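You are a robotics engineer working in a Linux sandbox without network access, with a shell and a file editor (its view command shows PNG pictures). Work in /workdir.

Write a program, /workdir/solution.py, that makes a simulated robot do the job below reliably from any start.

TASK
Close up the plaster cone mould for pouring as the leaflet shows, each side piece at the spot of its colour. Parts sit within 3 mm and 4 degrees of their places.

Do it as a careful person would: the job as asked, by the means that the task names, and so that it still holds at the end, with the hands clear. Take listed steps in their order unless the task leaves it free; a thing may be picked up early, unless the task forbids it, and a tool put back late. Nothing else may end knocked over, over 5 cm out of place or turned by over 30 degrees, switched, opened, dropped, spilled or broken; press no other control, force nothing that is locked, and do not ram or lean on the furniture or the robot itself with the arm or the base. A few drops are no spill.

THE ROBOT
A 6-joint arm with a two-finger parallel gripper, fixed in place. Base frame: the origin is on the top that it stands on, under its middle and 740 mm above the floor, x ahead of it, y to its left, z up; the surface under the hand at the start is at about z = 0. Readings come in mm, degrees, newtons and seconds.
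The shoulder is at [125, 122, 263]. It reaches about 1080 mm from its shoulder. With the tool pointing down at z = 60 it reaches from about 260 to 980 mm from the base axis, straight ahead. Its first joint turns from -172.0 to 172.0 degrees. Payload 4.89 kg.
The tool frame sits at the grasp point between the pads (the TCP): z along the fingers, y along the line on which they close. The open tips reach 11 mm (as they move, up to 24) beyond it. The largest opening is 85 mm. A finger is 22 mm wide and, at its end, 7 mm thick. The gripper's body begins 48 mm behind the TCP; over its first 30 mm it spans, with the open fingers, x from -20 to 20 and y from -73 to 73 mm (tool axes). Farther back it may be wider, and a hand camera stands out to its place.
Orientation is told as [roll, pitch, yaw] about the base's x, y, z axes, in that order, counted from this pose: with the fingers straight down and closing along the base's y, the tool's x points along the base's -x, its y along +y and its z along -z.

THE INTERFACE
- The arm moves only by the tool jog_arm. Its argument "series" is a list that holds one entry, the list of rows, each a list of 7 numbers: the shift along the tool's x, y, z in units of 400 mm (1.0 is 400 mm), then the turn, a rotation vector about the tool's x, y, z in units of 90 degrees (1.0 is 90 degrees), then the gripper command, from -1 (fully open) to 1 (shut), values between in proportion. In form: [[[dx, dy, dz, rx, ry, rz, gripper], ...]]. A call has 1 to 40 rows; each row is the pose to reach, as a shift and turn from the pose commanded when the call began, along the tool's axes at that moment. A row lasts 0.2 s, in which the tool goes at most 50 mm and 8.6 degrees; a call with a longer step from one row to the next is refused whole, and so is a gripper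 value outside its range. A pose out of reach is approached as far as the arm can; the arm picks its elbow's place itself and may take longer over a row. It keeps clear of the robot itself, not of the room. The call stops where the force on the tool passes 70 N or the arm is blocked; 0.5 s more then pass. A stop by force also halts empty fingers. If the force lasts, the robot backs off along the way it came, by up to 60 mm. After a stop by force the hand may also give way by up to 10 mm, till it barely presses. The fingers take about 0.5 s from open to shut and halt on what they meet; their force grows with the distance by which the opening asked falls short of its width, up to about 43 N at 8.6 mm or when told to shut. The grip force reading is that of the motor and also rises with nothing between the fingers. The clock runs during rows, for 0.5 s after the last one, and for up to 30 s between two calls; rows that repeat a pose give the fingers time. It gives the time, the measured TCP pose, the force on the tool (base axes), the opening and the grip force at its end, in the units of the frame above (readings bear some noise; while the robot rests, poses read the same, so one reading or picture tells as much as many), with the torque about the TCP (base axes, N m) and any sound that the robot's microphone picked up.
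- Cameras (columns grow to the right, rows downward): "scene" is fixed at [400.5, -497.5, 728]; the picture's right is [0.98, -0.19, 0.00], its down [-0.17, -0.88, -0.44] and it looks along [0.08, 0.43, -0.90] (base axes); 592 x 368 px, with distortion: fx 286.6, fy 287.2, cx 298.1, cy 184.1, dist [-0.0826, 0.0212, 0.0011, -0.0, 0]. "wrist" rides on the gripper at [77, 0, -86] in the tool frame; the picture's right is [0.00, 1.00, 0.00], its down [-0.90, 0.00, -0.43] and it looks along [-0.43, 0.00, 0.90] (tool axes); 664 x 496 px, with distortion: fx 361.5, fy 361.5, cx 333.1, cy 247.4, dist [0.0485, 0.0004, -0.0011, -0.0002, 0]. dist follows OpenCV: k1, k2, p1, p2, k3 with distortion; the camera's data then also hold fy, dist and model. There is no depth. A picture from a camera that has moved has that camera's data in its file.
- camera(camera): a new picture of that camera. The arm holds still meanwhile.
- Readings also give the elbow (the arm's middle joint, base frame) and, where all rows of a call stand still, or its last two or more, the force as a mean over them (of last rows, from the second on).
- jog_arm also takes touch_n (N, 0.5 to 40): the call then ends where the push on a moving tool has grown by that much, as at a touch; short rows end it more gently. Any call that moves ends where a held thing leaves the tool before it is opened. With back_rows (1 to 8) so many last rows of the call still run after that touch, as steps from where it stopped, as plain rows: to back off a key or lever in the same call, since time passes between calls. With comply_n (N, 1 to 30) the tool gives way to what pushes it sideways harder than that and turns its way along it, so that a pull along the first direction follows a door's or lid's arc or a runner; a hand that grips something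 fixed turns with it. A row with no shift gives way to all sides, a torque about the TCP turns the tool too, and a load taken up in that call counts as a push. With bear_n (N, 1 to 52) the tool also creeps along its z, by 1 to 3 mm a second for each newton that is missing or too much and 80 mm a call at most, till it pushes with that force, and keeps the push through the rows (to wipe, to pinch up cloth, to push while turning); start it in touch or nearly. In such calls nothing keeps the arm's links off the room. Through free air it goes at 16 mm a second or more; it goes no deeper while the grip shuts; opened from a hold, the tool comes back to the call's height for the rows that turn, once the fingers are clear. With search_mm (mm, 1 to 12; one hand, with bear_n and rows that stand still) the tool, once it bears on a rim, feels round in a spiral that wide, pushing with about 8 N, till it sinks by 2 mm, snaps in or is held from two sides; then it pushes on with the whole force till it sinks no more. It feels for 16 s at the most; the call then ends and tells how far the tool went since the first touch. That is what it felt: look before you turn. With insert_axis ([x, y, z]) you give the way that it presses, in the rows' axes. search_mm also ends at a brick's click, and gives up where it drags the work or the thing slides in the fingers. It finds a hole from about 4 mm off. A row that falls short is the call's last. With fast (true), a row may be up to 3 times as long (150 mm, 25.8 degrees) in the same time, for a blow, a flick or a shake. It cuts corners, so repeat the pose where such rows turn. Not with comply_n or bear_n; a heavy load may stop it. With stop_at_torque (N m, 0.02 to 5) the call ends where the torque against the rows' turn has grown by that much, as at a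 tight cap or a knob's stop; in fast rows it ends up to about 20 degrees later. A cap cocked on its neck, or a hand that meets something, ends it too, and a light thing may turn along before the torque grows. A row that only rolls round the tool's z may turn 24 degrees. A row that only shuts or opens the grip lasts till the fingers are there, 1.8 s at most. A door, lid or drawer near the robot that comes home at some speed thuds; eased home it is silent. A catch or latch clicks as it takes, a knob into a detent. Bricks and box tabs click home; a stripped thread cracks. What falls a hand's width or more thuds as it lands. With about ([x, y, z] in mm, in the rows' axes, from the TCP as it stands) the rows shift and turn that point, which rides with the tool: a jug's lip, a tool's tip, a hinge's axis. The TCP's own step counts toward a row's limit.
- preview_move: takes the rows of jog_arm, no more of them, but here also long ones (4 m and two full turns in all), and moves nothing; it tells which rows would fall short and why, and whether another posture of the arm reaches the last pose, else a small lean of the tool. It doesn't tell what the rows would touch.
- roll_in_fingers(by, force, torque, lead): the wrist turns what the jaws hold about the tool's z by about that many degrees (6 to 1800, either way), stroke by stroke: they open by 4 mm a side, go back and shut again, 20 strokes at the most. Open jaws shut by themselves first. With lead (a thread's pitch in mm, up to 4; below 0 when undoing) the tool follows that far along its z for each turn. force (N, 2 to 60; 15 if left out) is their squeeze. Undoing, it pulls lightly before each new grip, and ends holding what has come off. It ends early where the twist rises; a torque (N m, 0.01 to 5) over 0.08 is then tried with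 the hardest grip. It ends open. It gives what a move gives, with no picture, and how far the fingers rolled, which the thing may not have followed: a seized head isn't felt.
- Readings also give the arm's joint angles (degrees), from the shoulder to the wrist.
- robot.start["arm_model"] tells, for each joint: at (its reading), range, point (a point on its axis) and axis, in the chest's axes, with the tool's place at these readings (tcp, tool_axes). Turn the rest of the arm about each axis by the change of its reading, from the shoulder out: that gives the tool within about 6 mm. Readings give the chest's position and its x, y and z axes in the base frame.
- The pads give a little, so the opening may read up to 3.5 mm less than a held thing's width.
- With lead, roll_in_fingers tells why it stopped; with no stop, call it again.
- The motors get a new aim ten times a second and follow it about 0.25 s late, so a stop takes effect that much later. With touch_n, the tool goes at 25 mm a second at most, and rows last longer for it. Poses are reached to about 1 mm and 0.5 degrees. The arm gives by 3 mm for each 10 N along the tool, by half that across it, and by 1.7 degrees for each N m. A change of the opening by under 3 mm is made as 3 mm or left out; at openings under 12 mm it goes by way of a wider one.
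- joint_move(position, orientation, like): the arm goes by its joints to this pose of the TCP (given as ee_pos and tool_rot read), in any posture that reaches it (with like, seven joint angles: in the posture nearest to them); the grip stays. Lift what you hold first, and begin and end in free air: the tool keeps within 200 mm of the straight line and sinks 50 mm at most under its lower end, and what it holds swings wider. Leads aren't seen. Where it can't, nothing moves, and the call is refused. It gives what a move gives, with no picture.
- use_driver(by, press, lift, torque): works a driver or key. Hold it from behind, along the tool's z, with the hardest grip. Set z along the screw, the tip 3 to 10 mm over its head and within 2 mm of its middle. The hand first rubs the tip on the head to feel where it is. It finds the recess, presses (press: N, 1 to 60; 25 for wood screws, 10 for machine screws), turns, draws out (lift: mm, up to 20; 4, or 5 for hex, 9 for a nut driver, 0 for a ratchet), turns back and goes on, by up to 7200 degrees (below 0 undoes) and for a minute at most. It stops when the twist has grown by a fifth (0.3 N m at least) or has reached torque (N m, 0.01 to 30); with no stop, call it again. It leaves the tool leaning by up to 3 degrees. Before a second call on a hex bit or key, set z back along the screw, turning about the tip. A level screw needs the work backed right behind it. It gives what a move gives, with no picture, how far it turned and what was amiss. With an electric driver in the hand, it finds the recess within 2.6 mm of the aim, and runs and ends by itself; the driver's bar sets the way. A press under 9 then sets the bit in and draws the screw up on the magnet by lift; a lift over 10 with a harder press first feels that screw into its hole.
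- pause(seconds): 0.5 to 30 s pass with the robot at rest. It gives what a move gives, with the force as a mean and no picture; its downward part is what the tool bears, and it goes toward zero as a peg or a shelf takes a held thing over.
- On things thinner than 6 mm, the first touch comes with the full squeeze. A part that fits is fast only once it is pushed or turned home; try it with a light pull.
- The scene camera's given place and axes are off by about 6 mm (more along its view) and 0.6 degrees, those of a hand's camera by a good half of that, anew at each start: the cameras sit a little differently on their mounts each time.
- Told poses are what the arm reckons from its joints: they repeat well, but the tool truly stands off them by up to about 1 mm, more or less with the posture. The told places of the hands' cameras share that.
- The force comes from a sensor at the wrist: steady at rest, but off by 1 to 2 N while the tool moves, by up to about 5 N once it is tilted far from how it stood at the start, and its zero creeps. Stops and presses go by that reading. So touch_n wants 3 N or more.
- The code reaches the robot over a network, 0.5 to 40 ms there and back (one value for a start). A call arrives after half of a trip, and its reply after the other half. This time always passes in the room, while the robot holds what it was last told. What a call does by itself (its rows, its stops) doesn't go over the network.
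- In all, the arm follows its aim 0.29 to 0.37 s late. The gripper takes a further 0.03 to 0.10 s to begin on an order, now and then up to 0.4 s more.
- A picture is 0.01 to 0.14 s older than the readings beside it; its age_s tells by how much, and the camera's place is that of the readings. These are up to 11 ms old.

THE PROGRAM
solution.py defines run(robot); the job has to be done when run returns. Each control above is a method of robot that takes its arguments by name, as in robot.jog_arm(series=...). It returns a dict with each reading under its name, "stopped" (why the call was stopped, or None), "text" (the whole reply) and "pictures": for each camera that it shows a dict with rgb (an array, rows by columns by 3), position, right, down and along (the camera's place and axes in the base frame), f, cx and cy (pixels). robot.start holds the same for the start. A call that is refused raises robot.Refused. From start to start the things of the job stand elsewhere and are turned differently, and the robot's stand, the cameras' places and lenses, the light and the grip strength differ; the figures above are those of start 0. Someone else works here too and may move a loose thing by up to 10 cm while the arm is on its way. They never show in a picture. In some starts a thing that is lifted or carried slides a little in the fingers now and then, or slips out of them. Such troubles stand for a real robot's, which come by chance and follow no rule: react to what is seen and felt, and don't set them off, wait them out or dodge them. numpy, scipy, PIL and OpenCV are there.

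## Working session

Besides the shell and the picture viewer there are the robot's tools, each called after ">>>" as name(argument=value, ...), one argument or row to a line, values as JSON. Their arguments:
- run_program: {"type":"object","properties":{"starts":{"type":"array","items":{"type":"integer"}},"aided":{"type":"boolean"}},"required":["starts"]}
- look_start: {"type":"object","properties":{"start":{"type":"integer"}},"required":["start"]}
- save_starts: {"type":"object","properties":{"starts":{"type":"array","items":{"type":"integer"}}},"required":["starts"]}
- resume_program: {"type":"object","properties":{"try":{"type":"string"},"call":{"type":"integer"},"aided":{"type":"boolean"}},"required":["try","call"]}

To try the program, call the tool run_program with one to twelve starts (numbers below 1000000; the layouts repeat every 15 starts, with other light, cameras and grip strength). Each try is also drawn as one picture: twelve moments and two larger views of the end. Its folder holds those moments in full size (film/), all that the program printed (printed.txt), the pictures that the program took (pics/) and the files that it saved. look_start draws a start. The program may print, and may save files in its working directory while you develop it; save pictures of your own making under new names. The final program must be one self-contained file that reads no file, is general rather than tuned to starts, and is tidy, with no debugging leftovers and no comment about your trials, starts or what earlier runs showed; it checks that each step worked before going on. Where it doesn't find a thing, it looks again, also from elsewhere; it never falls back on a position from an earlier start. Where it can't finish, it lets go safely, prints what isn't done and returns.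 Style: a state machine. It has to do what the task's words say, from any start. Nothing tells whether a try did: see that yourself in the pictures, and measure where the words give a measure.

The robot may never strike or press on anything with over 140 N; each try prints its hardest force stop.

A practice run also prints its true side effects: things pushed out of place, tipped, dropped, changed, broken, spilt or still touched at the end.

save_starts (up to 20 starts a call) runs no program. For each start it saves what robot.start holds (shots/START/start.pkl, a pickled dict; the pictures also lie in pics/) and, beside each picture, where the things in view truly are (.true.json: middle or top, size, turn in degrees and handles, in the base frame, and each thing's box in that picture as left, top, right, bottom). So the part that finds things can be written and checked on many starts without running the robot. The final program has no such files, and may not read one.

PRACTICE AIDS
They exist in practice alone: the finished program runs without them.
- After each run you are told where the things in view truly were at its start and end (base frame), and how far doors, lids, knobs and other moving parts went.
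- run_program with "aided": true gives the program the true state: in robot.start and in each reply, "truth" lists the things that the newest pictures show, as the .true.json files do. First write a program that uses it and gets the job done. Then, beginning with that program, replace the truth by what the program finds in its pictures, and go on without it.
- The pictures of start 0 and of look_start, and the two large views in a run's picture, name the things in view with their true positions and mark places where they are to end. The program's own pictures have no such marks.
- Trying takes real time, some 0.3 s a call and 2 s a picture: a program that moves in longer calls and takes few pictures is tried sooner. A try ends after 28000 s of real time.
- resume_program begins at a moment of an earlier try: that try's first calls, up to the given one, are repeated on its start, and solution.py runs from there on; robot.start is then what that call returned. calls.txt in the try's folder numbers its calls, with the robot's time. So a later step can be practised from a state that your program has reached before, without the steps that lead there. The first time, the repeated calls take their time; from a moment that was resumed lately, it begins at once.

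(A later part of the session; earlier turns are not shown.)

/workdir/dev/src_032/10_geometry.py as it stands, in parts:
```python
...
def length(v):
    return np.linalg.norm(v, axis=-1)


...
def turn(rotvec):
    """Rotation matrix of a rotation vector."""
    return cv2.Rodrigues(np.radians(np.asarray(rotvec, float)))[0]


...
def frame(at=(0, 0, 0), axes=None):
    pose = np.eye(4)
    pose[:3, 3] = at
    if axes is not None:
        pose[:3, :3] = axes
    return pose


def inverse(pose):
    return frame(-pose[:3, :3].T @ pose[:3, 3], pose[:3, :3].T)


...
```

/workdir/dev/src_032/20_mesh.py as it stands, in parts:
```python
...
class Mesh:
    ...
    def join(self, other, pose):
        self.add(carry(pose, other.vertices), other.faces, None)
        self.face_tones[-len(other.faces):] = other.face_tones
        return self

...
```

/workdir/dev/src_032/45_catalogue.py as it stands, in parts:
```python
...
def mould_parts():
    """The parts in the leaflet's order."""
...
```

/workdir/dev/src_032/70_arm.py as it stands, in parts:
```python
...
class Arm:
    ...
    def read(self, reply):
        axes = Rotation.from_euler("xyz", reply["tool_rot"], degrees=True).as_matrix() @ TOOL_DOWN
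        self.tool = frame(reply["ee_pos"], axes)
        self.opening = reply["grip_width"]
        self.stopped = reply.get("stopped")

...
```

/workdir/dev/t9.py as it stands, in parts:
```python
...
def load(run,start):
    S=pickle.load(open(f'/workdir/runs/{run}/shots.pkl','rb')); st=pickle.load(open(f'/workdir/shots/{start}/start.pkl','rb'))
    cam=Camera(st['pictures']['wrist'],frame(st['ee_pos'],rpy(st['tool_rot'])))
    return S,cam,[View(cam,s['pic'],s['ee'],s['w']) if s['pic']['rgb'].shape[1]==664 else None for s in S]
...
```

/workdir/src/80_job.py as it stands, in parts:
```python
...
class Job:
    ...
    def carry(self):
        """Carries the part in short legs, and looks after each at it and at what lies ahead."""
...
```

>>> run_program(
  starts=[255,256,257,258,259,260,261,262,263,264,265,266],
  aided=true,
)

```text
start 255: the program ran to its end; ended at 534 s after 416 calls; force stops 0; side effects: none; picture: runs/034_start255/film.png
truly, at the start (base frame, mm): mould foot middle [436.0, -413.0, 18.0], turned -173.0 degrees; mould tip insert middle [771.0, -205.0, 12.0], turned -60.0 degrees; red spotted mould piece middle [269.0, -304.0, 48.0], turned -79.0 degrees; blue spotted mould piece middle [596.0, -445.0, 48.0], turned -45.0 degrees; yellow spotted mould piece middle [690.0, -259.0, 48.0], turned -152.0 degrees; green spotted mould piece middle [290.0, -435.0, 48.0], turned -153.0 degrees; mould hoop middle [91.0, -403.0, 9.0], turned -49.0 degrees; mould cover middle [926.0, -334.0, 18.0], turned -109.0 degrees; pouring funnel middle [602.0, -262.0, 31.0], turned 98.0 degrees; leaflet middle [437.0, -30.0, 133.0], turned 8.0 degrees
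truly, at the end (base frame, mm): mould foot middle [436.0, -413.0, 18.0], turned -173.0 degrees; red spotted mould piece middle [415.0, -435.0, 76.0], turned -173.0 degrees; blue spotted mould piece middle [464.0, -430.0, 76.0], turned -173.0 degrees; yellow spotted mould piece middle [458.0, -384.0, 76.0], turned -174.0 degrees; green spotted mould piece middle [410.0, -390.0, 76.0], turned -173.0 degrees; mould hoop middle [436.0, -413.0, 87.0], turned 7.0 degrees; mould cover middle [436.0, -414.0, 135.0], turned -144.0 degrees; pouring funnel middle [436.0, -414.0, 158.0], turned 76.0 degrees; leaflet middle [438.0, -31.0, 133.0], turned 8.0 degrees
carry: stopped in row 5: the held thing left the tool; the commanded pose is now the measured one
The mould is closed.

start 256: the program ran to its end; ended at 489 s after 409 calls; force stops 0; side effects: none; picture: runs/034_start256/film.png
truly, at the start (base frame, mm): mould foot middle [532.0, 31.0, 18.0], turned -60.0 degrees; mould tip insert middle [759.0, 231.0, 12.0], turned 133.0 degrees; red spotted mould piece middle [355.0, -22.0, 48.0], turned 95.0 degrees; blue spotted mould piece middle [715.0, 102.0, 48.0], turned 80.0 degrees; yellow spotted mould piece middle [572.0, 258.0, 48.0], turned 122.0 degrees; green spotted mould piece middle [523.0, -179.0, 48.0], turned 72.0 degrees; mould hoop middle [302.0, -191.0, 9.0], turned 4.0 degrees; mould cover middle [714.0, 331.0, 18.0], turned 6.0 degrees; pouring funnel middle [843.0, 195.0, 31.0], turned 180.0 degrees
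truly, at the end (base frame, mm): mould foot middle [532.0, 31.0, 18.0], turned -60.0 degrees; red spotted mould piece middle [560.0, 21.0, 76.0], turned -61.0 degrees; blue spotted mould piece middle [537.0, 64.0, 76.0], turned -61.0 degrees; yellow spotted mould piece middle [497.0, 41.0, 76.0], turned -61.0 degrees; green spotted mould piece middle [521.0, -1.0, 76.0], turned -61.0 degrees; mould hoop middle [533.0, 32.0, 87.0], turned 119.0 degrees; mould cover middle [533.0, 32.0, 135.0], turned -21.0 degrees; pouring funnel middle [533.0, 32.0, 158.0], turned 165.0 degrees; leaflet middle [385.0, 317.0, 133.0], turned 38.0 degrees
The mould is closed.

start 257: the program ran to its end; ended at 511 s after 406 calls; force stops 0; side effects: none; picture: runs/034_start257/film.png
truly, at the start (base frame, mm): mould foot middle [564.0, -454.0, 18.0], turned -88.0 degrees; mould tip insert middle [525.0, -270.0, 12.0], turned -100.0 degrees; red spotted mould piece middle [452.0, -306.0, 48.0], turned 114.0 degrees; blue spotted mould piece middle [645.0, -255.0, 48.0], turned -114.0 degrees; yellow spotted mould piece middle [784.0, -253.0, 48.0], turned 91.0 degrees; green spotted mould piece middle [324.0, -389.0, 48.0], turned 132.0 degrees; mould hoop middle [168.0, -430.0, 9.0], turned 127.0 degrees; mould cover middle [932.0, -220.0, 18.0], turned 73.0 degrees; pouring funnel middle [890.0, -434.0, 31.0], turned 138.0 degrees; leaflet middle [481.0, -34.0, 133.0], turned -9.0 degrees
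truly, at the end (base frame, mm): mould foot middle [564.0, -454.0, 18.0], turned -88.0 degrees; red spotted mould piece middle [584.0, -476.0, 76.0], turned -88.0 degrees; yellow spotted mould piece middle [537.0, -429.0, 76.0], turned -88.0 degrees; green spotted mould piece middle [538.0, -478.0, 76.0], turned -88.0 degrees; mould hoop middle [565.0, -454.0, 87.0], turned 92.0 degrees; mould cover middle [564.0, -454.0, 135.0], turned 44.0 degrees; pouring funnel middle [564.0, -454.0, 158.0], turned 122.0 degrees; drilled block middle [770.0, -435.0, 16.0], turned 0.0 degrees
pick: the green piece is not where it was
The mould is closed.

start 258: the program ran to its end; ended at 488 s after 389 calls; force stops 0; side effects: none; picture: runs/034_start258/film.png
truly, at the start (base frame, mm): mould foot middle [284.0, 296.0, 18.0], turned -84.0 degrees; mould tip insert middle [416.0, 544.0, 12.0], turned 46.0 degrees; red spotted mould piece middle [319.0, 124.0, 48.0], turned -137.0 degrees; blue spotted mould piece middle [310.0, 505.0, 48.0], turned -27.0 degrees; yellow spotted mould piece middle [194.0, 570.0, 48.0], turned -92.0 degrees; green spotted mould piece middle [450.0, 242.0, 48.0], turned 16.0 degrees; mould hoop middle [256.0, -19.0, 9.0], turned 155.0 degrees; mould cover middle [255.0, 760.0, 18.0], turned -51.0 degrees; pouring funnel middle [440.0, 462.0, 31.0], turned -173.0 degrees
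truly, at the end (base frame, mm): mould foot middle [284.0, 296.0, 18.0], turned -84.0 degrees; red spotted mould piece middle [306.0, 276.0, 76.0], turned -84.0 degrees; blue spotted mould piece middle [302.0, 324.0, 76.0], turned -84.0 degrees; yellow spotted mould piece middle [256.0, 319.0, 76.0], turned -84.0 degrees; green spotted mould piece middle [260.0, 271.0, 76.0], turned -84.0 degrees; mould hoop middle [284.0, 297.0, 87.0], turned -84.0 degrees; mould cover middle [284.0, 297.0, 135.0], turned -105.0 degrees; pouring funnel middle [285.0, 298.0, 158.0], turned -180.0 degrees
carry: the cover has slid in the fingers
The mould is closed.

start 259: the program ran to its end; ended at 610 s after 492 calls; force stops 0; side effects: none; picture: runs/034_start259/film.png
truly, at the start (base frame, mm): mould foot middle [455.0, -359.0, 18.0], turned 4.0 degrees; mould tip insert middle [366.0, -508.0, 12.0], turned 97.0 degrees; red spotted mould piece middle [238.0, -258.0, 48.0], turned 56.0 degrees; blue spotted mould piece middle [658.0, -312.0, 48.0], turned -86.0 degrees; yellow spotted mould piece middle [570.0, -203.0, 48.0], turned -91.0 degrees; green spotted mould piece middle [290.0, -424.0, 48.0], turned -149.0 degrees; mould hoop middle [74.0, -414.0, 9.0], turned 68.0 degrees; mould cover middle [826.0, -319.0, 18.0], turned 139.0 degrees; pouring funnel middle [732.0, -136.0, 31.0], turned 9.0 degrees; leaflet middle [438.0, -44.0, 133.0], turned 6.0 degrees
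truly, at the end (base frame, mm): mould foot middle [455.0, -359.0, 18.0], turned 4.0 degrees; red spotted mould piece middle [476.0, -338.0, 76.0], turned 4.0 degrees; blue spotted mould piece middle [428.0, -341.0, 76.0], turned 4.0 degrees; yellow spotted mould piece middle [432.0, -387.0, 76.0], turned 4.0 degrees; green spotted mould piece middle [481.0, -384.0, 76.0], turned 4.0 degrees; mould hoop middle [456.0, -359.0, 87.0], turned -176.0 degrees; mould cover middle [455.0, -360.0, 135.0], turned 115.0 degrees; pouring funnel middle [455.0, -359.0, 158.0], turned -33.0 degrees; leaflet middle [443.0, -44.0, 133.0], turned 6.0 degrees
pick: the tip insert is not where it was
carry: stopped in row 5: the held thing left the tool; the commanded pose is now the measured one
The mould is closed.

start 260: the program ran to its end; ended at 496 s after 376 calls; force stops 0; side effects: none; picture: runs/034_start260/film.png
truly, at the start (base frame, mm): mould foot middle [454.0, -380.0, 18.0], turned -64.0 degrees; mould tip insert middle [482.0, -204.0, 12.0], turned -106.0 degrees; red spotted mould piece middle [256.0, -241.0, 48.0], turned -60.0 degrees; blue spotted mould piece middle [620.0, -340.0, 48.0], turned 157.0 degrees; yellow spotted mould piece middle [653.0, -248.0, 48.0], turned -129.0 degrees; green spotted mould piece middle [259.0, -448.0, 48.0], turned 166.0 degrees; mould hoop middle [115.0, -341.0, 9.0], turned -67.0 degrees; mould cover middle [661.0, -455.0, 18.0], turned -16.0 degrees; pouring funnel middle [901.0, -343.0, 31.0], turned 22.0 degrees; leaflet middle [528.0, -41.0, 133.0], turned 1.0 degrees
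truly, at the end (base frame, mm): mould foot middle [454.0, -380.0, 18.0], turned -63.0 degrees; red spotted mould piece middle [482.0, -392.0, 76.0], turned -63.0 degrees; blue spotted mould piece middle [461.0, -348.0, 76.0], turned -64.0 degrees; yellow spotted mould piece middle [419.0, -369.0, 76.0], turned -64.0 degrees; green spotted mould piece middle [441.0, -413.0, 76.0], turned -64.0 degrees; mould hoop middle [454.0, -381.0, 87.0], turned -64.0 degrees; mould cover middle [455.0, -381.0, 135.0], turned -21.0 degrees; pouring funnel middle [455.0, -381.0, 158.0], turned -16.0 degrees
The mould is closed.

start 261: the program ran to its end; ended at 544 s after 446 calls; force stops 0; side effects: none; picture: runs/034_start261/film.png
truly, at the start (base frame, mm): mould foot middle [555.0, -29.0, 18.0], turned 57.0 degrees; mould tip insert middle [641.0, 171.0, 12.0], turned -93.0 degrees; red spotted mould piece middle [343.0, -91.0, 48.0], turned 130.0 degrees; blue spotted mould piece middle [734.0, 96.0, 48.0], turned 2.0 degrees; yellow spotted mould piece middle [616.0, 247.0, 48.0], turned 77.0 degrees; green spotted mould piece middle [465.0, -192.0, 48.0], turned 22.0 degrees; mould hoop middle [297.0, -267.0, 9.0], turned 29.0 degrees; mould cover middle [803.0, 412.0, 18.0], turned 97.0 degrees; pouring funnel middle [906.0, 196.0, 31.0], turned 19.0 degrees
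truly, at the end (base frame, mm): mould foot middle [555.0, -29.0, 18.0], turned 57.0 degrees; red spotted mould piece middle [551.0, 1.0, 76.0], turned 57.0 degrees; blue spotted mould piece middle [524.0, -40.0, 76.0], turned 57.0 degrees; yellow spotted mould piece middle [562.0, -65.0, 76.0], turned 57.0 degrees; green spotted mould piece middle [589.0, -24.0, 76.0], turned 57.0 degrees; mould hoop middle [555.0, -29.0, 87.0], turned 57.0 degrees; mould cover middle [555.0, -29.0, 135.0], turned 51.0 degrees; pouring funnel middle [555.0, -30.0, 158.0], turned -1.0 degrees
The mould is closed.

start 262: the program ran to its end; ended at 487 s after 377 calls; force stops 0; side effects: none; picture: runs/034_start262/film.png
truly, at the start (base frame, mm): mould foot middle [486.0, -350.0, 18.0], turned -84.0 degrees; mould tip insert middle [436.0, -213.0, 12.0], turned -155.0 degrees; red spotted mould piece middle [337.0, -186.0, 48.0], turned 118.0 degrees; blue spotted mould piece middle [690.0, -232.0, 48.0], turned -136.0 degrees; yellow spotted mould piece middle [549.0, -179.0, 48.0], turned 29.0 degrees; green spotted mould piece middle [314.0, -443.0, 48.0], turned 59.0 degrees; mould hoop middle [185.0, -270.0, 9.0], turned 70.0 degrees; mould cover middle [802.0, -273.0, 18.0], turned -112.0 degrees; pouring funnel middle [665.0, -368.0, 31.0], turned 64.0 degrees; leaflet middle [496.0, 2.0, 133.0], turned -1.0 degrees; plaster cone cast middle [870.0, 40.0, 49.0], turned 0.0 degrees
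truly, at the end (base frame, mm): mould foot middle [486.0, -350.0, 18.0], turned -84.0 degrees; red spotted mould piece middle [507.0, -370.0, 76.0], turned -84.0 degrees; yellow spotted mould piece middle [457.0, -327.0, 76.0], turned -84.0 degrees; green spotted mould piece middle [462.0, -376.0, 76.0], turned -84.0 degrees; mould hoop middle [486.0, -350.0, 87.0], turned 96.0 degrees; mould cover middle [485.0, -351.0, 135.0], turned -132.0 degrees; pouring funnel middle [486.0, -351.0, 158.0], turned 55.0 degrees; leaflet middle [496.0, 2.0, 133.0], turned -1.0 degrees
carry: stopped in row 1: the held thing left the tool; the commanded pose is now the measured one
The mould is closed.

start 263: the program ran to its end; ended at 529 s after 414 calls; force stops 0; side effects: none; picture: runs/034_start263/film.png
truly, at the start (base frame, mm): mould foot middle [428.0, -369.0, 18.0], turned -4.0 degrees; mould tip insert middle [282.0, -430.0, 12.0], turned 127.0 degrees; red spotted mould piece middle [202.0, -233.0, 48.0], turned -156.0 degrees; blue spotted mould piece middle [591.0, -384.0, 48.0], turned -70.0 degrees; yellow spotted mould piece middle [536.0, -200.0, 48.0], turned 36.0 degrees; green spotted mould piece middle [207.0, -471.0, 48.0], turned 58.0 degrees; mould hoop middle [67.0, -419.0, 9.0], turned 93.0 degrees; mould cover middle [743.0, -301.0, 18.0], turned 66.0 degrees; pouring funnel middle [752.0, -512.0, 31.0], turned 58.0 degrees; leaflet middle [467.0, -34.0, 133.0], turned -6.0 degrees; drilled block middle [720.0, -435.0, 16.0], turned 0.0 degrees
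truly, at the end (base frame, mm): mould foot middle [428.0, -369.0, 18.0], turned -4.0 degrees; red spotted mould piece middle [452.0, -352.0, 76.0], turned -5.0 degrees; blue spotted mould piece middle [404.0, -347.0, 76.0], turned -5.0 degrees; yellow spotted mould piece middle [400.0, -393.0, 76.0], turned -4.0 degrees; green spotted mould piece middle [449.0, -397.0, 76.0], turned -4.0 degrees; mould hoop middle [427.0, -369.0, 87.0], turned 175.0 degrees; mould cover middle [428.0, -370.0, 135.0], turned 37.0 degrees; pouring funnel middle [429.0, -370.0, 158.0], turned 44.0 degrees; leaflet middle [467.0, -31.0, 133.0], turned -6.0 degrees
The mould is closed.

start 264: the program ran to its end; ended at 551 s after 418 calls; force stops 0; side effects: none; picture: runs/034_start264/film.png
truly, at the start (base frame, mm): mould foot middle [524.0, -239.0, 18.0], turned -100.0 degrees; mould tip insert middle [461.0, -456.0, 12.0], turned -119.0 degrees; red spotted mould piece middle [307.0, -326.0, 48.0], turned -108.0 degrees; blue spotted mould piece middle [573.0, -389.0, 48.0], turned -77.0 degrees; yellow spotted mould piece middle [676.0, -322.0, 48.0], turned 160.0 degrees; green spotted mould piece middle [386.0, -436.0, 48.0], turned 160.0 degrees; mould hoop middle [141.0, -330.0, 9.0], turned 64.0 degrees; mould cover middle [900.0, -158.0, 18.0], turned -83.0 degrees; pouring funnel middle [606.0, -483.0, 31.0], turned 124.0 degrees; leaflet middle [450.0, 4.0, 133.0], turned 0.0 degrees; plaster cone cast middle [870.0, 40.0, 49.0], turned 0.0 degrees
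truly, at the end (base frame, mm): mould foot middle [524.0, -239.0, 18.0], turned -100.0 degrees; red spotted mould piece middle [539.0, -265.0, 76.0], turned -100.0 degrees; blue spotted mould piece middle [548.0, -217.0, 76.0], turned -99.0 degrees; yellow spotted mould piece middle [503.0, -210.0, 76.0], turned -100.0 degrees; green spotted mould piece middle [494.0, -258.0, 76.0], turned -100.0 degrees; mould hoop middle [523.0, -239.0, 87.0], turned 80.0 degrees; mould cover middle [523.0, -240.0, 135.0], turned -106.0 degrees; pouring funnel middle [523.0, -240.0, 158.0], turned 131.0 degrees; leaflet middle [450.0, 5.0, 133.0], turned 0.0 degrees
carry: stopped in row 4: the held thing left the tool; the commanded pose is now the measured one
The mould is closed.

start 265: the program ran to its end; ended at 552 s after 442 calls; force stops 0; side effects: none; picture: runs/034_start265/film.png
truly, at the start (base frame, mm): mould foot middle [510.0, -300.0, 18.0], turned 74.0 degrees; mould tip insert middle [551.0, -492.0, 12.0], turned -29.0 degrees; red spotted mould piece middle [343.0, -276.0, 48.0], turned 37.0 degrees; blue spotted mould piece middle [659.0, -460.0, 48.0], turned -124.0 degrees; yellow spotted mould piece middle [669.0, -221.0, 48.0], turned -121.0 degrees; green spotted mould piece middle [465.0, -451.0, 48.0], turned -11.0 degrees; mould hoop middle [101.0, -331.0, 9.0], turned -62.0 degrees; mould cover middle [889.0, -231.0, 18.0], turned 66.0 degrees; pouring funnel middle [856.0, -406.0, 31.0], turned 82.0 degrees; leaflet middle [463.0, -54.0, 133.0], turned 5.0 degrees; plaster cone cast middle [870.0, -10.0, 49.0], turned 0.0 degrees; drilled block middle [805.0, -418.0, 16.0], turned 19.0 degrees
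truly, at the end (base frame, mm): mould foot middle [510.0, -300.0, 18.0], turned 74.0 degrees; red spotted mould piece middle [498.0, -273.0, 76.0], turned 74.0 degrees; blue spotted mould piece middle [484.0, -319.0, 76.0], turned 73.0 degrees; yellow spotted mould piece middle [528.0, -333.0, 76.0], turned 74.0 degrees; green spotted mould piece middle [542.0, -286.0, 76.0], turned 73.0 degrees; mould hoop middle [511.0, -301.0, 87.0], turned 73.0 degrees; mould cover middle [511.0, -301.0, 135.0], turned 47.0 degrees; pouring funnel middle [511.0, -301.0, 158.0], turned 65.0 degrees; leaflet middle [464.0, -52.0, 133.0], turned 5.0 degrees
carry: stopped in row 2: the held thing left the tool; the commanded pose is now the measured one
The mould is closed.

start 266: the program ran to its end; ended at 565 s after 443 calls; force stops 0; side effects: none; picture: runs/034_start266/film.png
truly, at the start (base frame, mm): mould foot middle [437.0, -337.0, 18.0], turned -173.0 degrees; mould tip insert middle [740.0, -204.0, 12.0], turned 72.0 degrees; red spotted mould piece middle [397.0, -161.0, 48.0], turned 114.0 degrees; blue spotted mould piece middle [525.0, -171.0, 48.0], turned -144.0 degrees; yellow spotted mould piece middle [726.0, -79.0, 48.0], turned 145.0 degrees; green spotted mould piece middle [226.0, -226.0, 48.0], turned -84.0 degrees; mould hoop middle [150.0, -379.0, 9.0], turned -49.0 degrees; mould cover middle [858.0, -205.0, 18.0], turned 141.0 degrees; pouring funnel middle [633.0, -345.0, 31.0], turned -108.0 degrees; plaster cone cast middle [870.0, 40.0, 49.0], turned 0.0 degrees; plaster cone cast middle [970.0, 90.0, 49.0], turned 0.0 degrees; leaflet middle [450.0, 15.0, 133.0], turned -7.0 degrees
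truly, at the end (base frame, mm): mould foot middle [437.0, -337.0, 18.0], turned -173.0 degrees; red spotted mould piece middle [417.0, -360.0, 76.0], turned -173.0 degrees; blue spotted mould piece middle [465.0, -354.0, 76.0], turned -173.0 degrees; yellow spotted mould piece middle [459.0, -308.0, 76.0], turned -172.0 degrees; green spotted mould piece middle [411.0, -314.0, 76.0], turned -173.0 degrees; mould hoop middle [437.0, -337.0, 87.0], turned 7.0 degrees; mould cover middle [437.0, -338.0, 135.0], turned 106.0 degrees; pouring funnel middle [436.0, -337.0, 158.0], turned -124.0 degrees; leaflet middle [450.0, 15.0, 133.0], turned -7.0 degrees
The mould is closed.
```

```bash
cd /workdir && ls runs/034_start264 && cat > dev/t50.py <<'E'
import sys,glob,pickle,numpy as np
sys.path.insert(0,'/workdir')
import importlib.util
src='\n\n\n'.join(open(f).read() for f in sorted(glob.glob('/workdir/src/*.py')))
exec(src)
np.set_printoptions(suppress=True,precision=1,linewidth=200)
TN={'foot':'mould foot','tip insert':'mould tip insert','red piece':'red spotted mould piece','blue piece':'blue spotted mould piece','yellow piece':'yellow spotted mould piece','green piece':'green spotted mould piece','hoop':'mould hoop','cover':'mould cover','funnel':'pouring funnel'}
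parts=mould_parts()
rows={p.name:[] for p in parts}
for pat in sys.argv[1:]:
  for d in sorted(glob.glob('/workdir/runs/'+pat)):
    try: S=pickle.load(open(d+'/shots.pkl','rb'))['shots']
    except Exception as e: continue
    last={}
    for n in sorted(S):
        for t in S[n]['truth'] or []: last[t['name']]=t
    f=last['mould foot']; F=frame([*f['centre'][:2],0],turn(Z*f['yaw']))
    for p in parts:
        t=last[TN[p.name]]
        e=carry(inverse(F),t['centre'])-p.mesh.middle-p.seat[:3,3]
        y=(t['yaw']-f['yaw']+p.period/2)%p.period-p.period/2 if p.period else 0
        if length(e)<20: rows[p.name].append((*e,y))
        if 2.2<length(e)<20: print(d[-12:],p.name,e,y)
for k,v in rows.items():
    v=np.array(v); print(k,len(v),'mean',v.mean(0),'sd',v.std(0),'max',length(v[:,:3]).max().round(1),np.abs(v[:,3]).max())
print(t)
E
python dev/t50.py '032*' '033*' '034*'
```

```text
calls.txt
film
film.png
log.txt
pics
printed.txt
shots.pkl
solution.py
034_start258 funnel [-1.9  1.2  0. ] 0
tip insert 34 mean [0.1 0.1 0.  0. ] sd [0.5 0.5 0.  0. ] max 1.4 0.0
red piece 34 mean [ 0.4  0.4  0.5 -0.2] sd [0.5 0.6 0.  0.5] max 1.5 1.0
blue piece 34 mean [-0.1  0.5  0.5 -0.3] sd [0.4 0.5 0.  0.5] max 1.9 1.0
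yellow piece 34 mean [-0.2  0.1  0.5 -0.1] sd [0.5 0.4 0.  0.5] max 1.5 1.0
green piece 34 mean [ 0.4 -0.2  0.5 -0.1] sd [0.5 0.5 0.  0.5] max 1.9 1.0
hoop 34 mean [ 0.   0.2 -0.2 -0.3] sd [0.6 0.7 0.  0.5] max 1.4 1.0
cover 34 mean [0.2 0.1 0.  0. ] sd [0.6 0.8 0.  0. ] max 1.4 0.0
funnel 34 mean [0.2 0.1 0.  0. ] sd [0.8 0.8 0.  0. ] max 2.2 0.0
{'name': 'pouring funnel', 'centre': [436.0, -337.0, 158.0], 'size': [58.0, 55.0, 62.0], 'yaw': -124.0, 'tilt': 0, 'foot_top_z': [127.0, 189.0]}
```

>>> run_program(
  starts=[267,268,269,270,271,272,273,274,275,276,277,278],
  aided=true,
)

```text
start 267: the program ran to its end; ended at 535 s after 425 calls; force stops 0; side effects: none; picture: runs/035_start267/film.png
truly, at the start (base frame, mm): mould foot middle [484.0, -378.0, 18.0], turned 179.0 degrees; mould tip insert middle [447.0, -242.0, 12.0], turned 129.0 degrees; red spotted mould piece middle [323.0, -206.0, 48.0], turned 67.0 degrees; blue spotted mould piece middle [682.0, -333.0, 48.0], turned -13.0 degrees; yellow spotted mould piece middle [735.0, -106.0, 48.0], turned 156.0 degrees; green spotted mould piece middle [279.0, -381.0, 48.0], turned -56.0 degrees; mould hoop middle [106.0, -311.0, 9.0], turned 159.0 degrees; mould cover middle [914.0, -382.0, 18.0], turned 166.0 degrees; pouring funnel middle [707.0, -457.0, 31.0], turned -153.0 degrees; plaster cone cast middle [870.0, 40.0, 49.0], turned 0.0 degrees; plaster cone cast middle [970.0, 90.0, 49.0], turned 0.0 degrees; leaflet middle [459.0, -13.0, 133.0], turned 1.0 degrees
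truly, at the end (base frame, mm): mould foot middle [484.0, -378.0, 18.0], turned 179.0 degrees; red spotted mould piece middle [460.0, -397.0, 76.0], turned 179.0 degrees; blue spotted mould piece middle [509.0, -399.0, 76.0], turned 179.0 degrees; yellow spotted mould piece middle [509.0, -352.0, 76.0], turned 179.0 degrees; green spotted mould piece middle [461.0, -352.0, 76.0], turned 179.0 degrees; mould hoop middle [484.0, -378.0, 87.0], turned 179.0 degrees; mould cover middle [484.0, -379.0, 135.0], turned 146.0 degrees; pouring funnel middle [483.0, -379.0, 158.0], turned -154.0 degrees; leaflet middle [460.0, -11.0, 133.0], turned 1.0 degrees
pick: the blue piece is not where it was
The mould is closed.

start 268: the program ran to its end; ended at 541 s after 408 calls; force stops 0; side effects: none; picture: runs/035_start268/film.png
truly, at the start (base frame, mm): mould foot middle [270.0, 472.0, 18.0], turned 101.0 degrees; mould tip insert middle [426.0, 518.0, 12.0], turned 20.0 degrees; red spotted mould piece middle [232.0, 265.0, 48.0], turned 177.0 degrees; blue spotted mould piece middle [307.0, 664.0, 48.0], turned 36.0 degrees; yellow spotted mould piece middle [225.0, 638.0, 48.0], turned -83.0 degrees; green spotted mould piece middle [335.0, 244.0, 48.0], turned 33.0 degrees; mould hoop middle [357.0, 45.0, 9.0], turned 71.0 degrees; mould cover middle [184.0, 800.0, 18.0], turned -99.0 degrees; pouring funnel middle [442.0, 703.0, 17.0], turned -178.0 degrees
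truly, at the end (base frame, mm): mould foot middle [270.0, 472.0, 18.0], turned 101.0 degrees; red spotted mould piece middle [247.0, 491.0, 76.0], turned 101.0 degrees; blue spotted mould piece middle [256.0, 443.0, 76.0], turned 101.0 degrees; yellow spotted mould piece middle [301.0, 452.0, 76.0], turned 101.0 degrees; green spotted mould piece middle [291.0, 499.0, 76.0], turned 101.0 degrees; mould hoop middle [270.0, 472.0, 87.0], turned 102.0 degrees; mould cover middle [270.0, 472.0, 135.0], turned -117.0 degrees; pouring funnel middle [270.0, 472.0, 158.0], turned -162.0 degrees; leaflet middle [-4.0, 454.0, 133.0], turned 107.0 degrees
carry: the yellow piece is not gripped well
The mould is closed.

start 269: the program ran to its end; ended at 516 s after 409 calls; force stops 0; side effects: none; picture: runs/035_start269/film.png
truly, at the start (base frame, mm): mould foot middle [476.0, -355.0, 18.0], turned 94.0 degrees; mould tip insert middle [241.0, -408.0, 12.0], turned -4.0 degrees; red spotted mould piece middle [274.0, -262.0, 48.0], turned -129.0 degrees; blue spotted mould piece middle [627.0, -353.0, 48.0], turned -137.0 degrees; yellow spotted mould piece middle [650.0, -205.0, 48.0], turned -54.0 degrees; green spotted mould piece middle [313.0, -418.0, 48.0], turned 63.0 degrees; mould hoop middle [102.0, -355.0, 9.0], turned -145.0 degrees; mould cover middle [889.0, -336.0, 18.0], turned -42.0 degrees; pouring funnel middle [741.0, -263.0, 31.0], turned -134.0 degrees; leaflet middle [454.0, -32.0, 133.0], turned 7.0 degrees; plaster cone cast middle [870.0, -10.0, 49.0], turned 0.0 degrees; plaster cone cast middle [970.0, 40.0, 49.0], turned 0.0 degrees
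truly, at the end (base frame, mm): mould foot middle [476.0, -355.0, 18.0], turned 94.0 degrees; red spotted mould piece middle [456.0, -333.0, 76.0], turned 94.0 degrees; blue spotted mould piece middle [458.0, -382.0, 76.0], turned 94.0 degrees; yellow spotted mould piece middle [504.0, -379.0, 76.0], turned 94.0 degrees; green spotted mould piece middle [501.0, -330.0, 76.0], turned 94.0 degrees; mould hoop middle [477.0, -355.0, 87.0], turned -86.0 degrees; mould cover middle [476.0, -355.0, 135.0], turned -71.0 degrees; pouring funnel middle [476.0, -356.0, 158.0], turned -161.0 degrees; leaflet middle [453.0, -31.0, 133.0], turned 7.0 degrees
The mould is closed.

start 270: the program ran to its end; ended at 503 s after 395 calls; force stops 0; side effects: none; picture: runs/035_start270/film.png
truly, at the start (base frame, mm): mould foot middle [436.0, -413.0, 18.0], turned -173.0 degrees; mould tip insert middle [771.0, -205.0, 12.0], turned -60.0 degrees; red spotted mould piece middle [269.0, -304.0, 48.0], turned -79.0 degrees; blue spotted mould piece middle [596.0, -445.0, 48.0], turned -45.0 degrees; yellow spotted mould piece middle [690.0, -259.0, 48.0], turned -152.0 degrees; green spotted mould piece middle [290.0, -435.0, 48.0], turned -153.0 degrees; mould hoop middle [91.0, -403.0, 9.0], turned -49.0 degrees; mould cover middle [926.0, -334.0, 18.0], turned -109.0 degrees; pouring funnel middle [602.0, -262.0, 31.0], turned 98.0 degrees; leaflet middle [437.0, -30.0, 133.0], turned 8.0 degrees; drilled block middle [770.0, -435.0, 16.0], turned 0.0 degrees
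truly, at the end (base frame, mm): mould foot middle [436.0, -413.0, 18.0], turned -173.0 degrees; red spotted mould piece middle [415.0, -435.0, 76.0], turned -173.0 degrees; blue spotted mould piece middle [463.0, -430.0, 76.0], turned -174.0 degrees; yellow spotted mould piece middle [458.0, -384.0, 76.0], turned -173.0 degrees; green spotted mould piece middle [410.0, -389.0, 76.0], turned -173.0 degrees; mould hoop middle [436.0, -413.0, 87.0], turned 7.0 degrees; mould cover middle [435.0, -413.0, 135.0], turned -131.0 degrees; pouring funnel middle [436.0, -414.0, 158.0], turned 75.0 degrees; leaflet middle [438.0, -29.0, 133.0], turned 7.0 degrees
The mould is closed.

start 271: the program ran to its end; ended at 477 s after 399 calls; force stops 0; side effects: none; picture: runs/035_start271/film.png
truly, at the start (base frame, mm): mould foot middle [532.0, 31.0, 18.0], turned -60.0 degrees; mould tip insert middle [759.0, 231.0, 12.0], turned 133.0 degrees; red spotted mould piece middle [355.0, -22.0, 48.0], turned 95.0 degrees; blue spotted mould piece middle [715.0, 102.0, 48.0], turned 80.0 degrees; yellow spotted mould piece middle [572.0, 258.0, 48.0], turned 122.0 degrees; green spotted mould piece middle [523.0, -179.0, 48.0], turned 72.0 degrees; mould hoop middle [302.0, -191.0, 9.0], turned 4.0 degrees; mould cover middle [714.0, 331.0, 18.0], turned 6.0 degrees; pouring funnel middle [843.0, 195.0, 31.0], turned 180.0 degrees; leaflet middle [385.0, 317.0, 133.0], turned 38.0 degrees
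truly, at the end (base frame, mm): mould foot middle [532.0, 31.0, 18.0], turned -60.0 degrees; red spotted mould piece middle [560.0, 21.0, 76.0], turned -61.0 degrees; blue spotted mould piece middle [538.0, 64.0, 76.0], turned -61.0 degrees; yellow spotted mould piece middle [497.0, 41.0, 76.0], turned -61.0 degrees; green spotted mould piece middle [521.0, -1.0, 76.0], turned -60.0 degrees; mould hoop middle [533.0, 31.0, 87.0], turned 119.0 degrees; mould cover middle [533.0, 31.0, 135.0], turned -21.0 degrees; pouring funnel middle [534.0, 31.0, 158.0], turned 171.0 degrees; leaflet middle [385.0, 317.0, 133.0], turned 38.0 degrees
The mould is closed.

start 272: the program ran to its end; ended at 483 s after 378 calls; force stops 0; side effects: none; picture: runs/035_start272/film.png
truly, at the start (base frame, mm): mould foot middle [564.0, -454.0, 18.0], turned -88.0 degrees; mould tip insert middle [525.0, -270.0, 12.0], turned -100.0 degrees; red spotted mould piece middle [452.0, -306.0, 48.0], turned 114.0 degrees; blue spotted mould piece middle [645.0, -255.0, 48.0], turned -114.0 degrees; yellow spotted mould piece middle [784.0, -253.0, 48.0], turned 91.0 degrees; green spotted mould piece middle [324.0, -389.0, 48.0], turned 132.0 degrees; mould hoop middle [168.0, -430.0, 9.0], turned 127.0 degrees; mould cover middle [932.0, -220.0, 18.0], turned 73.0 degrees; pouring funnel middle [890.0, -434.0, 31.0], turned 138.0 degrees; leaflet middle [481.0, -34.0, 133.0], turned -9.0 degrees
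truly, at the end (base frame, mm): mould foot middle [564.0, -454.0, 18.0], turned -88.0 degrees; red spotted mould piece middle [584.0, -476.0, 76.0], turned -88.0 degrees; yellow spotted mould piece middle [537.0, -429.0, 76.0], turned -88.0 degrees; green spotted mould piece middle [538.0, -477.0, 76.0], turned -88.0 degrees; mould hoop middle [564.0, -453.0, 87.0], turned 92.0 degrees; mould cover middle [565.0, -453.0, 135.0], turned 44.0 degrees; pouring funnel middle [565.0, -452.0, 158.0], turned 116.0 degrees; drilled block middle [770.0, -435.0, 16.0], turned 0.0 degrees
The mould is closed.

start 273: the program ran to its end; ended at 496 s after 383 calls; force stops 0; side effects: none; picture: runs/035_start273/film.png
truly, at the start (base frame, mm): mould foot middle [284.0, 296.0, 18.0], turned -84.0 degrees; mould tip insert middle [416.0, 544.0, 12.0], turned 46.0 degrees; red spotted mould piece middle [319.0, 124.0, 48.0], turned -137.0 degrees; blue spotted mould piece middle [310.0, 505.0, 48.0], turned -27.0 degrees; yellow spotted mould piece middle [194.0, 570.0, 48.0], turned -92.0 degrees; green spotted mould piece middle [450.0, 242.0, 48.0], turned 16.0 degrees; mould hoop middle [256.0, -19.0, 9.0], turned 155.0 degrees; mould cover middle [255.0, 760.0, 18.0], turned -51.0 degrees; pouring funnel middle [440.0, 462.0, 31.0], turned -173.0 degrees; leaflet middle [-20.0, 434.0, 133.0], turned 96.0 degrees; drilled block middle [385.0, 670.0, 16.0], turned 90.0 degrees
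truly, at the end (base frame, mm): mould foot middle [284.0, 296.0, 18.0], turned -84.0 degrees; red spotted mould piece middle [306.0, 275.0, 76.0], turned -84.0 degrees; blue spotted mould piece middle [302.0, 324.0, 76.0], turned -84.0 degrees; green spotted mould piece middle [260.0, 271.0, 76.0], turned -84.0 degrees; mould hoop middle [285.0, 296.0, 87.0], turned -84.0 degrees; mould cover middle [285.0, 297.0, 135.0], turned -84.0 degrees; pouring funnel middle [285.0, 297.0, 158.0], turned -174.0 degrees
pick: the yellow piece is not where it was
The mould is closed.

start 274: the program ran to its end; ended at 577 s after 453 calls; force stops 0; side effects: none; picture: runs/035_start274/film.png
truly, at the start (base frame, mm): mould foot middle [455.0, -359.0, 18.0], turned 4.0 degrees; mould tip insert middle [366.0, -508.0, 12.0], turned 97.0 degrees; red spotted mould piece middle [238.0, -258.0, 48.0], turned 56.0 degrees; blue spotted mould piece middle [658.0, -312.0, 48.0], turned -86.0 degrees; yellow spotted mould piece middle [570.0, -203.0, 48.0], turned -91.0 degrees; green spotted mould piece middle [290.0, -424.0, 48.0], turned -149.0 degrees; mould hoop middle [74.0, -414.0, 9.0], turned 68.0 degrees; mould cover middle [826.0, -319.0, 18.0], turned 139.0 degrees; pouring funnel middle [732.0, -136.0, 31.0], turned 9.0 degrees; plaster cone cast middle [870.0, -10.0, 49.0], turned 0.0 degrees; plaster cone cast middle [970.0, 40.0, 49.0], turned 0.0 degrees; leaflet middle [438.0, -44.0, 133.0], turned 6.0 degrees
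truly, at the end (base frame, mm): mould foot middle [455.0, -359.0, 18.0], turned 4.0 degrees; red spotted mould piece middle [477.0, -338.0, 76.0], turned 4.0 degrees; blue spotted mould piece middle [429.0, -340.0, 76.0], turned 4.0 degrees; yellow spotted mould piece middle [432.0, -386.0, 76.0], turned 4.0 degrees; green spotted mould piece middle [480.0, -383.0, 76.0], turned 4.0 degrees; mould hoop middle [456.0, -359.0, 87.0], turned -176.0 degrees; mould cover middle [457.0, -359.0, 135.0], turned 109.0 degrees; pouring funnel middle [457.0, -359.0, 158.0], turned -32.0 degrees; leaflet middle [438.0, -42.0, 133.0], turned 5.0 degrees
The mould is closed.

start 275: the program ran to its end; ended at 504 s after 387 calls; force stops 0; side effects: none; picture: runs/035_start275/film.png
truly, at the start (base frame, mm): mould foot middle [454.0, -380.0, 18.0], turned -64.0 degrees; mould tip insert middle [482.0, -204.0, 12.0], turned -106.0 degrees; red spotted mould piece middle [256.0, -241.0, 48.0], turned -60.0 degrees; blue spotted mould piece middle [620.0, -340.0, 48.0], turned 157.0 degrees; yellow spotted mould piece middle [653.0, -248.0, 48.0], turned -129.0 degrees; green spotted mould piece middle [259.0, -448.0, 48.0], turned 166.0 degrees; mould hoop middle [115.0, -341.0, 9.0], turned -67.0 degrees; mould cover middle [661.0, -455.0, 18.0], turned -16.0 degrees; pouring funnel middle [901.0, -343.0, 31.0], turned 22.0 degrees; leaflet middle [528.0, -41.0, 133.0], turned 1.0 degrees
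truly, at the end (base frame, mm): mould foot middle [454.0, -380.0, 18.0], turned -64.0 degrees; red spotted mould piece middle [481.0, -392.0, 76.0], turned -63.0 degrees; blue spotted mould piece middle [460.0, -349.0, 76.0], turned -63.0 degrees; yellow spotted mould piece middle [419.0, -368.0, 76.0], turned -64.0 degrees; green spotted mould piece middle [440.0, -412.0, 76.0], turned -63.0 degrees; mould hoop middle [453.0, -380.0, 87.0], turned -63.0 degrees; mould cover middle [454.0, -380.0, 135.0], turned -22.0 degrees; pouring funnel middle [454.0, -380.0, 158.0], turned -6.0 degrees
The mould is closed.

start 276: the program ran to its end; ended at 603 s after 462 calls; force stops 0; side effects: none; picture: runs/035_start276/film.png
truly, at the start (base frame, mm): mould foot middle [555.0, -29.0, 18.0], turned 57.0 degrees; mould tip insert middle [641.0, 171.0, 12.0], turned -93.0 degrees; red spotted mould piece middle [343.0, -91.0, 48.0], turned 130.0 degrees; blue spotted mould piece middle [734.0, 96.0, 48.0], turned 2.0 degrees; yellow spotted mould piece middle [616.0, 247.0, 48.0], turned 77.0 degrees; green spotted mould piece middle [465.0, -192.0, 48.0], turned 22.0 degrees; mould hoop middle [297.0, -267.0, 9.0], turned 29.0 degrees; mould cover middle [803.0, 412.0, 18.0], turned 97.0 degrees; pouring funnel middle [906.0, 196.0, 31.0], turned 19.0 degrees; leaflet middle [412.0, 328.0, 133.0], turned 46.0 degrees
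truly, at the end (base frame, mm): mould foot middle [555.0, -29.0, 18.0], turned 57.0 degrees; red spotted mould piece middle [550.0, 0.0, 76.0], turned 57.0 degrees; blue spotted mould piece middle [523.0, -40.0, 76.0], turned 57.0 degrees; yellow spotted mould piece middle [562.0, -65.0, 76.0], turned 57.0 degrees; green spotted mould piece middle [588.0, -25.0, 76.0], turned 57.0 degrees; mould hoop middle [554.0, -30.0, 87.0], turned 57.0 degrees; mould cover middle [553.0, -30.0, 135.0], turned 66.0 degrees; pouring funnel middle [553.0, -30.0, 158.0], turned 0.0 degrees
pick: the red piece is not where it was
The mould is closed.

start 277: the program ran to its end; ended at 499 s after 399 calls; force stops 0; side effects: none; picture: runs/035_start277/film.png
truly, at the start (base frame, mm): mould foot middle [486.0, -350.0, 18.0], turned -84.0 degrees; mould tip insert middle [436.0, -213.0, 12.0], turned -155.0 degrees; red spotted mould piece middle [337.0, -186.0, 48.0], turned 118.0 degrees; blue spotted mould piece middle [690.0, -232.0, 48.0], turned -136.0 degrees; yellow spotted mould piece middle [549.0, -179.0, 48.0], turned 29.0 degrees; green spotted mould piece middle [314.0, -443.0, 48.0], turned 59.0 degrees; mould hoop middle [185.0, -270.0, 9.0], turned 70.0 degrees; mould cover middle [802.0, -273.0, 18.0], turned -112.0 degrees; pouring funnel middle [665.0, -368.0, 31.0], turned 64.0 degrees; leaflet middle [496.0, 2.0, 133.0], turned -1.0 degrees; plaster cone cast middle [870.0, 40.0, 49.0], turned 0.0 degrees; plaster cone cast middle [970.0, 90.0, 49.0], turned 0.0 degrees
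truly, at the end (base frame, mm): mould foot middle [486.0, -350.0, 18.0], turned -84.0 degrees; red spotted mould piece middle [507.0, -370.0, 76.0], turned -84.0 degrees; yellow spotted mould piece middle [458.0, -327.0, 76.0], turned -84.0 degrees; green spotted mould piece middle [463.0, -375.0, 76.0], turned -84.0 degrees; mould hoop middle [486.0, -350.0, 87.0], turned 97.0 degrees; mould cover middle [486.0, -350.0, 135.0], turned -131.0 degrees; pouring funnel middle [487.0, -349.0, 158.0], turned 54.0 degrees
pick: the yellow piece has left the hand
The mould is closed.

start 278: the program ran to its end; ended at 525 s after 396 calls; force stops 0; side effects: none; picture: runs/035_start278/film.png
truly, at the start (base frame, mm): mould foot middle [428.0, -369.0, 18.0], turned -4.0 degrees; mould tip insert middle [282.0, -430.0, 12.0], turned 127.0 degrees; red spotted mould piece middle [202.0, -233.0, 48.0], turned -156.0 degrees; blue spotted mould piece middle [591.0, -384.0, 48.0], turned -70.0 degrees; yellow spotted mould piece middle [536.0, -200.0, 48.0], turned 36.0 degrees; green spotted mould piece middle [207.0, -471.0, 48.0], turned 58.0 degrees; mould hoop middle [67.0, -419.0, 9.0], turned 93.0 degrees; mould cover middle [743.0, -301.0, 18.0], turned 66.0 degrees; pouring funnel middle [752.0, -512.0, 31.0], turned 58.0 degrees; leaflet middle [467.0, -34.0, 133.0], turned -6.0 degrees; drilled block middle [720.0, -435.0, 16.0], turned 0.0 degrees
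truly, at the end (base frame, mm): mould foot middle [428.0, -369.0, 18.0], turned -4.0 degrees; red spotted mould piece middle [453.0, -352.0, 76.0], turned -5.0 degrees; blue spotted mould piece middle [404.0, -347.0, 76.0], turned -5.0 degrees; yellow spotted mould piece middle [401.0, -392.0, 76.0], turned -5.0 degrees; green spotted mould piece middle [449.0, -397.0, 76.0], turned -5.0 degrees; mould hoop middle [429.0, -368.0, 87.0], turned 175.0 degrees; mould cover middle [428.0, -368.0, 135.0], turned 38.0 degrees; pouring funnel middle [428.0, -369.0, 158.0], turned 43.0 degrees; leaflet middle [467.0, -31.0, 133.0], turned -6.0 degrees
The mould is closed.
```

```bash
cd /workdir && grep -n -B8 -A26 "HALT" runs/035_start277/log.txt | cut -c1-230 | head -60; cat dev/margins.py | head -30; python dev/margins.py '03[345]*' | cut -c1-220 | tail -40
```

```text
144-[177   258s]    look_at [ 549.1 -179.1   47.4] (340,) [-36. 476. 251.  -5.  -2. -16.]
145-[177   258s]    measure yellow piece n1 0.87 sh 1.00 moved [-0.2  0.5  0.1]  true [549.0, -179.0, 48.0] 29.0 0
146-[177   258s] PLAN yellow piece cpu 53
147-[177   258s]    move foot yellow piece [ 548.9 -178.6   47.5] yaw 28.6 tilt 0.0 true [549.0, -179.0, 48.0] 29.0 0 pick [-35. 503.  64.   0.  -0. -19.] put [-55. 494.  92.   0.  -0.  74.] open 54 cost 0
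148-[177   258s] PICK yellow piece cpu 54
149-[179   260s]    measure yellow piece n1 0.80 sh 1.00 moved [-0.  -0.2 -0.2]  true [549.0, -179.0, 48.0] 29.0 0
150-[181   261s]    measure yellow piece n1 0.80 sh 1.00 moved [ 0.1 -0.1 -0.4]  true [549.0, -179.0, 48.0] 29.0 0
151-[185   266s]    watch 0.16/0.18/0.16/0.12/0.19/0.15/0.15/0.25 sh 0.61 w 0.0 hold [ 0.1 -0.2  0.4] [ 0.3 -0.3 -0.4] low -0.4 at [ 548.8 -179.9   47.2]  true [608.0, -192.0, 48.0] 34.0 0 Fz -0.7
152:[185   266s]   HALT in pick : the yellow piece has left the hand
153-[185   266s] RECOVER yellow piece cpu 54
154-[186   268s]    let go, off [-195.9   94.   -28. ] [  0.1   0.  112.7]
155-[188   271s] INSPECT yellow piece cpu 54
156-[190   272s]    look_at [ 548.9 -179.9   47.2] (380,) [-37. 460. 288.  -5.  -2. -17.]
157-[190   272s]    measure yellow piece n1 0.06 sh 0.68 moved [ -90.5 -146.3   28.3]  true [608.0, -192.0, 48.0] 34.0 0
158-[190   272s]    search yellow piece e0 0.88 [ 607.1 -191.6   47.5] tilt 0  true [608.0, -192.0, 48.0] 34.0 0
159-[192   277s]    look_at [ 485.8 -349.5   76.6] (280,) [-45. 490. 212.   4.  -6.  55.]
160-[194   282s]    look_at [ 485.8 -349.5   76.6] (280,) [-64. 493. 212.   1.   7. -84.]
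161-[194   282s]    measure foot n2 0.80 sh 1.00 moved [ 0.2 -0.  -0. ]  true [486.0, -350.0, 18.0] -84.0 0
162-[194   282s]    measure blue piece n2 0.79 sh 0.94 moved [ 0.1  0.  -0.1] off [-0.9  0.5 -0.4] [ 0.1  0.3 -0.1]  true [503.0, -322.0, 76.0] -84.0 0
163-[194   282s]    measure red piece n2 0.82 sh 1.00 moved [-0.  -0.1 -0. ] off [ 0.4 -0.3 -0.3] [-0.  -0.1  0.2]  true [507.0, -370.0, 76.0] -84.0 0
164-[194   282s]    measure tip insert n2 0.75 sh 0.55 moved [ 0. -0.  0.] off [ 0.3 -0.  -0. ] [ 0.   0.  74.8]  true [486.0, -350.0, 32.0] -157.0 0
165-[194   282s] CHOOSE yellow piece cpu 57
166-[194   282s] LOCATE yellow piece cpu 57
167-[196   284s]    look_at [ 607.1 -191.6   47.5] (340,) [-33. 538. 251.  -6.  -2. -13.]
168-[196   284s]    review: foot [ 485.9 -348.8   17.6] yaw -84.1 tilt 0.1 true [486.0, -350.0, 18.0] -84.0 0 True
169-[196   284s]    review: tip insert [ 485.9 -349.1   31.5] yaw -9.2 tilt 0.1 true [486.0, -350.0, 32.0] -157.0 0 True
170-[196   284s]    review: red piece [ 506.8 -369.5   74.8] yaw -83.9 tilt 0.2 true [507.0, -370.0, 76.0] -84.0 0 True
171-[196   284s]    review: blue piece [ 503.4 -320.6   74.8] yaw -84.1 tilt 0.2 true [503.0, -322.0, 76.0] -84.0 0 True
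172-[196   284s]    measure yellow piece n1 0.86 sh 1.00 moved [ 0.2 -0.  -0. ]  true [608.0, -192.0, 48.0] 34.0 0
173-[196   284s] PLAN yellow piece cpu 57
174-[196   284s]    move foot yellow piece [ 607.3 -191.6   47.5] yaw 33.9 tilt 0.0 true [608.0, -192.0, 48.0] 34.0 0 pick [-35. 568.  63.  -2.   5. -24.] put [-55. 470.  90.   5.   1.  74.] open 54 cost 0
175-[196   284s] PICK yellow piece cpu 57
176-[198   286s]    measure yellow piece n1 0.83 sh 1.00 moved [ 0.2 -0.4 -0. ]  true [608.0, -192.0, 48.0] 34.0 0
177-[200   287s]    measure yellow piece n1 0.76 sh 1.00 moved [ 0.2  0.2 -0.4]  true [608.0, -192.0, 48.0] 34.0 0
178-[204   292s]    watch 0.73 sh 0.78 w 35.6 hold [0.  0.8 0.6] [0.3 0.1 0.1] low -0.7 at [ 607.6 -191.3   46.9]  true [608.0, -192.0, 48.0] 34.0 0 Fz 0.3
import glob,re,collections,sys,numpy as np
D=collections.defaultdict(list)
for f in sorted(glob.glob(f'/workdir/runs/{sys.argv[1]}*/log.txt')):
    st=None; run=f.split('/')[-2].replace('_start',':')
    for l in open(f):
        m=re.search(r'\] ([A-Z_]+) (.*) cpu',l)
        if m: st=(m[1],m[2].replace('red ','').replace('blue ','').replace('yellow ','').replace('green ',''))
        n=l[1:4].strip()
        m=re.search(r'measure (?:\w+ (?=piece))?(.*) n\d ([\d.]+) sh ([\d.]+)',l)
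        if m and float(m[3])>.3: D[(st[0],m[1])].append((float(m[2]),run,n))
        m=re.search(r'watch ([\d./]+) sh ([\d.]+)',l)
        if m: D[('watch',st[1])].append((max(map(float,m[1].split('/'))),run,n))
        m=re.search(r'align ([\d.]+) sh',l)
        if m: D[('align',st[1])].append((float(m[1]),run,n))
for k,v in sorted(D.items()):
    v.sort(); ok=[x for x in v if x[0]>.36]
    print(k,len(v),'low:',len(v)-len(ok),' '.join(f'{a:.2f}@{b}/{c}' for a,b,c in ok[:3]))
('INSPECT', 'cover') 74 low: 3 0.62@033:254/468 0.64@034:262/340 0.66@033:254/509
('INSPECT', 'foot') 305 low: 0 0.68@034:259/165 0.68@034:264/215 0.68@034:264/284
('INSPECT', 'funnel') 38 low: 2 0.83@033:245/399 0.91@033:243/363 0.92@034:258/388
('INSPECT', 'hoop') 111 low: 1 0.74@034:255/328 0.75@034:261/339 0.76@034:255/294
('INSPECT', 'piece') 394 low: 11 0.64@034:262/233 0.65@034:262/189 0.67@034:262/254
('INSPECT', 'tip insert') 129 low: 2 0.53@033:245/233 0.67@034:262/189 0.67@035:275/210
('LOCATE', 'cover') 39 low: 0 0.70@035:274/356 0.71@034:261/341 0.72@033:248/313
('LOCATE', 'funnel') 36 low: 0 0.81@035:268/364 0.83@033:248/354 0.84@033:245/411
('LOCATE', 'hoop') 43 low: 0 0.69@034:259/301 0.72@033:247/266 0.72@035:270/251
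('LOCATE', 'piece') 156 low: 0 0.70@034:261/82 0.71@035:275/75 0.72@034:260/76
('LOCATE', 'tip insert') 38 low: 1 0.69@033:245/240 0.83@033:243/38 0.83@035:273/40
('MAKE_ROOM', 'leaflet') 18 low: 0 0.55@034:263/39 0.56@035:278/40 0.62@033:248/40
('PICK', 'cover') 78 low: 0 0.71@035:271/310 0.72@034:262/300 0.74@034:256/321
('PICK', 'funnel') 72 low: 0 0.74@035:268/367 0.76@035:268/369 0.80@033:248/356
('PICK', 'hoop') 86 low: 0 0.78@034:265/304 0.79@034:261/292 0.79@034:264/288
('PICK', 'piece') 312 low: 6 0.67@033:248/149 0.67@033:250/85 0.67@035:270/182
('PICK', 'tip insert') 74 low: 2 0.70@033:248/54 0.70@035:270/56 0.71@034:263/53
('TIDY', 'leaflet') 18 low: 0 0.57@035:278/395 0.62@033:248/410 0.65@033:251/434
('align', 'cover') 70 low: 0 0.61@035:267/362 0.61@035:278/328 0.62@035:276/399
('align', 'funnel') 70 low: 0 0.53@035:268/393 0.54@035:268/395 0.61@035:274/432
('align', 'hoop') 74 low: 0 0.49@033:246/313 0.51@033:248/300 0.51@034:264/310
('align', 'piece') 424 low: 1 0.58@033:247/250 0.60@033:247/252 0.63@034:259/240
('align', 'tip insert') 80 low: 0 0.74@034:261/65 0.75@034:264/70 0.76@035:270/84
('watch', 'cover') 488 low: 3 0.62@035:277/354 0.63@034:259/390 0.64@035:267/369
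('watch', 'funnel') 433 low: 1 0.65@035:268/389 0.66@035:268/401 0.67@035:268/395
('watch', 'hoop') 503 low: 28 0.39@034:264/276 0.69@034:259/311 0.71@035:274/297
('watch', 'piece') 1849 low: 4 0.55@035:272/98 0.56@034:261/101 0.56@034:261/98
('watch', 'tip insert') 346 low: 0 0.74@035:270/74 0.75@035:276/53 0.76@033:247/69
```

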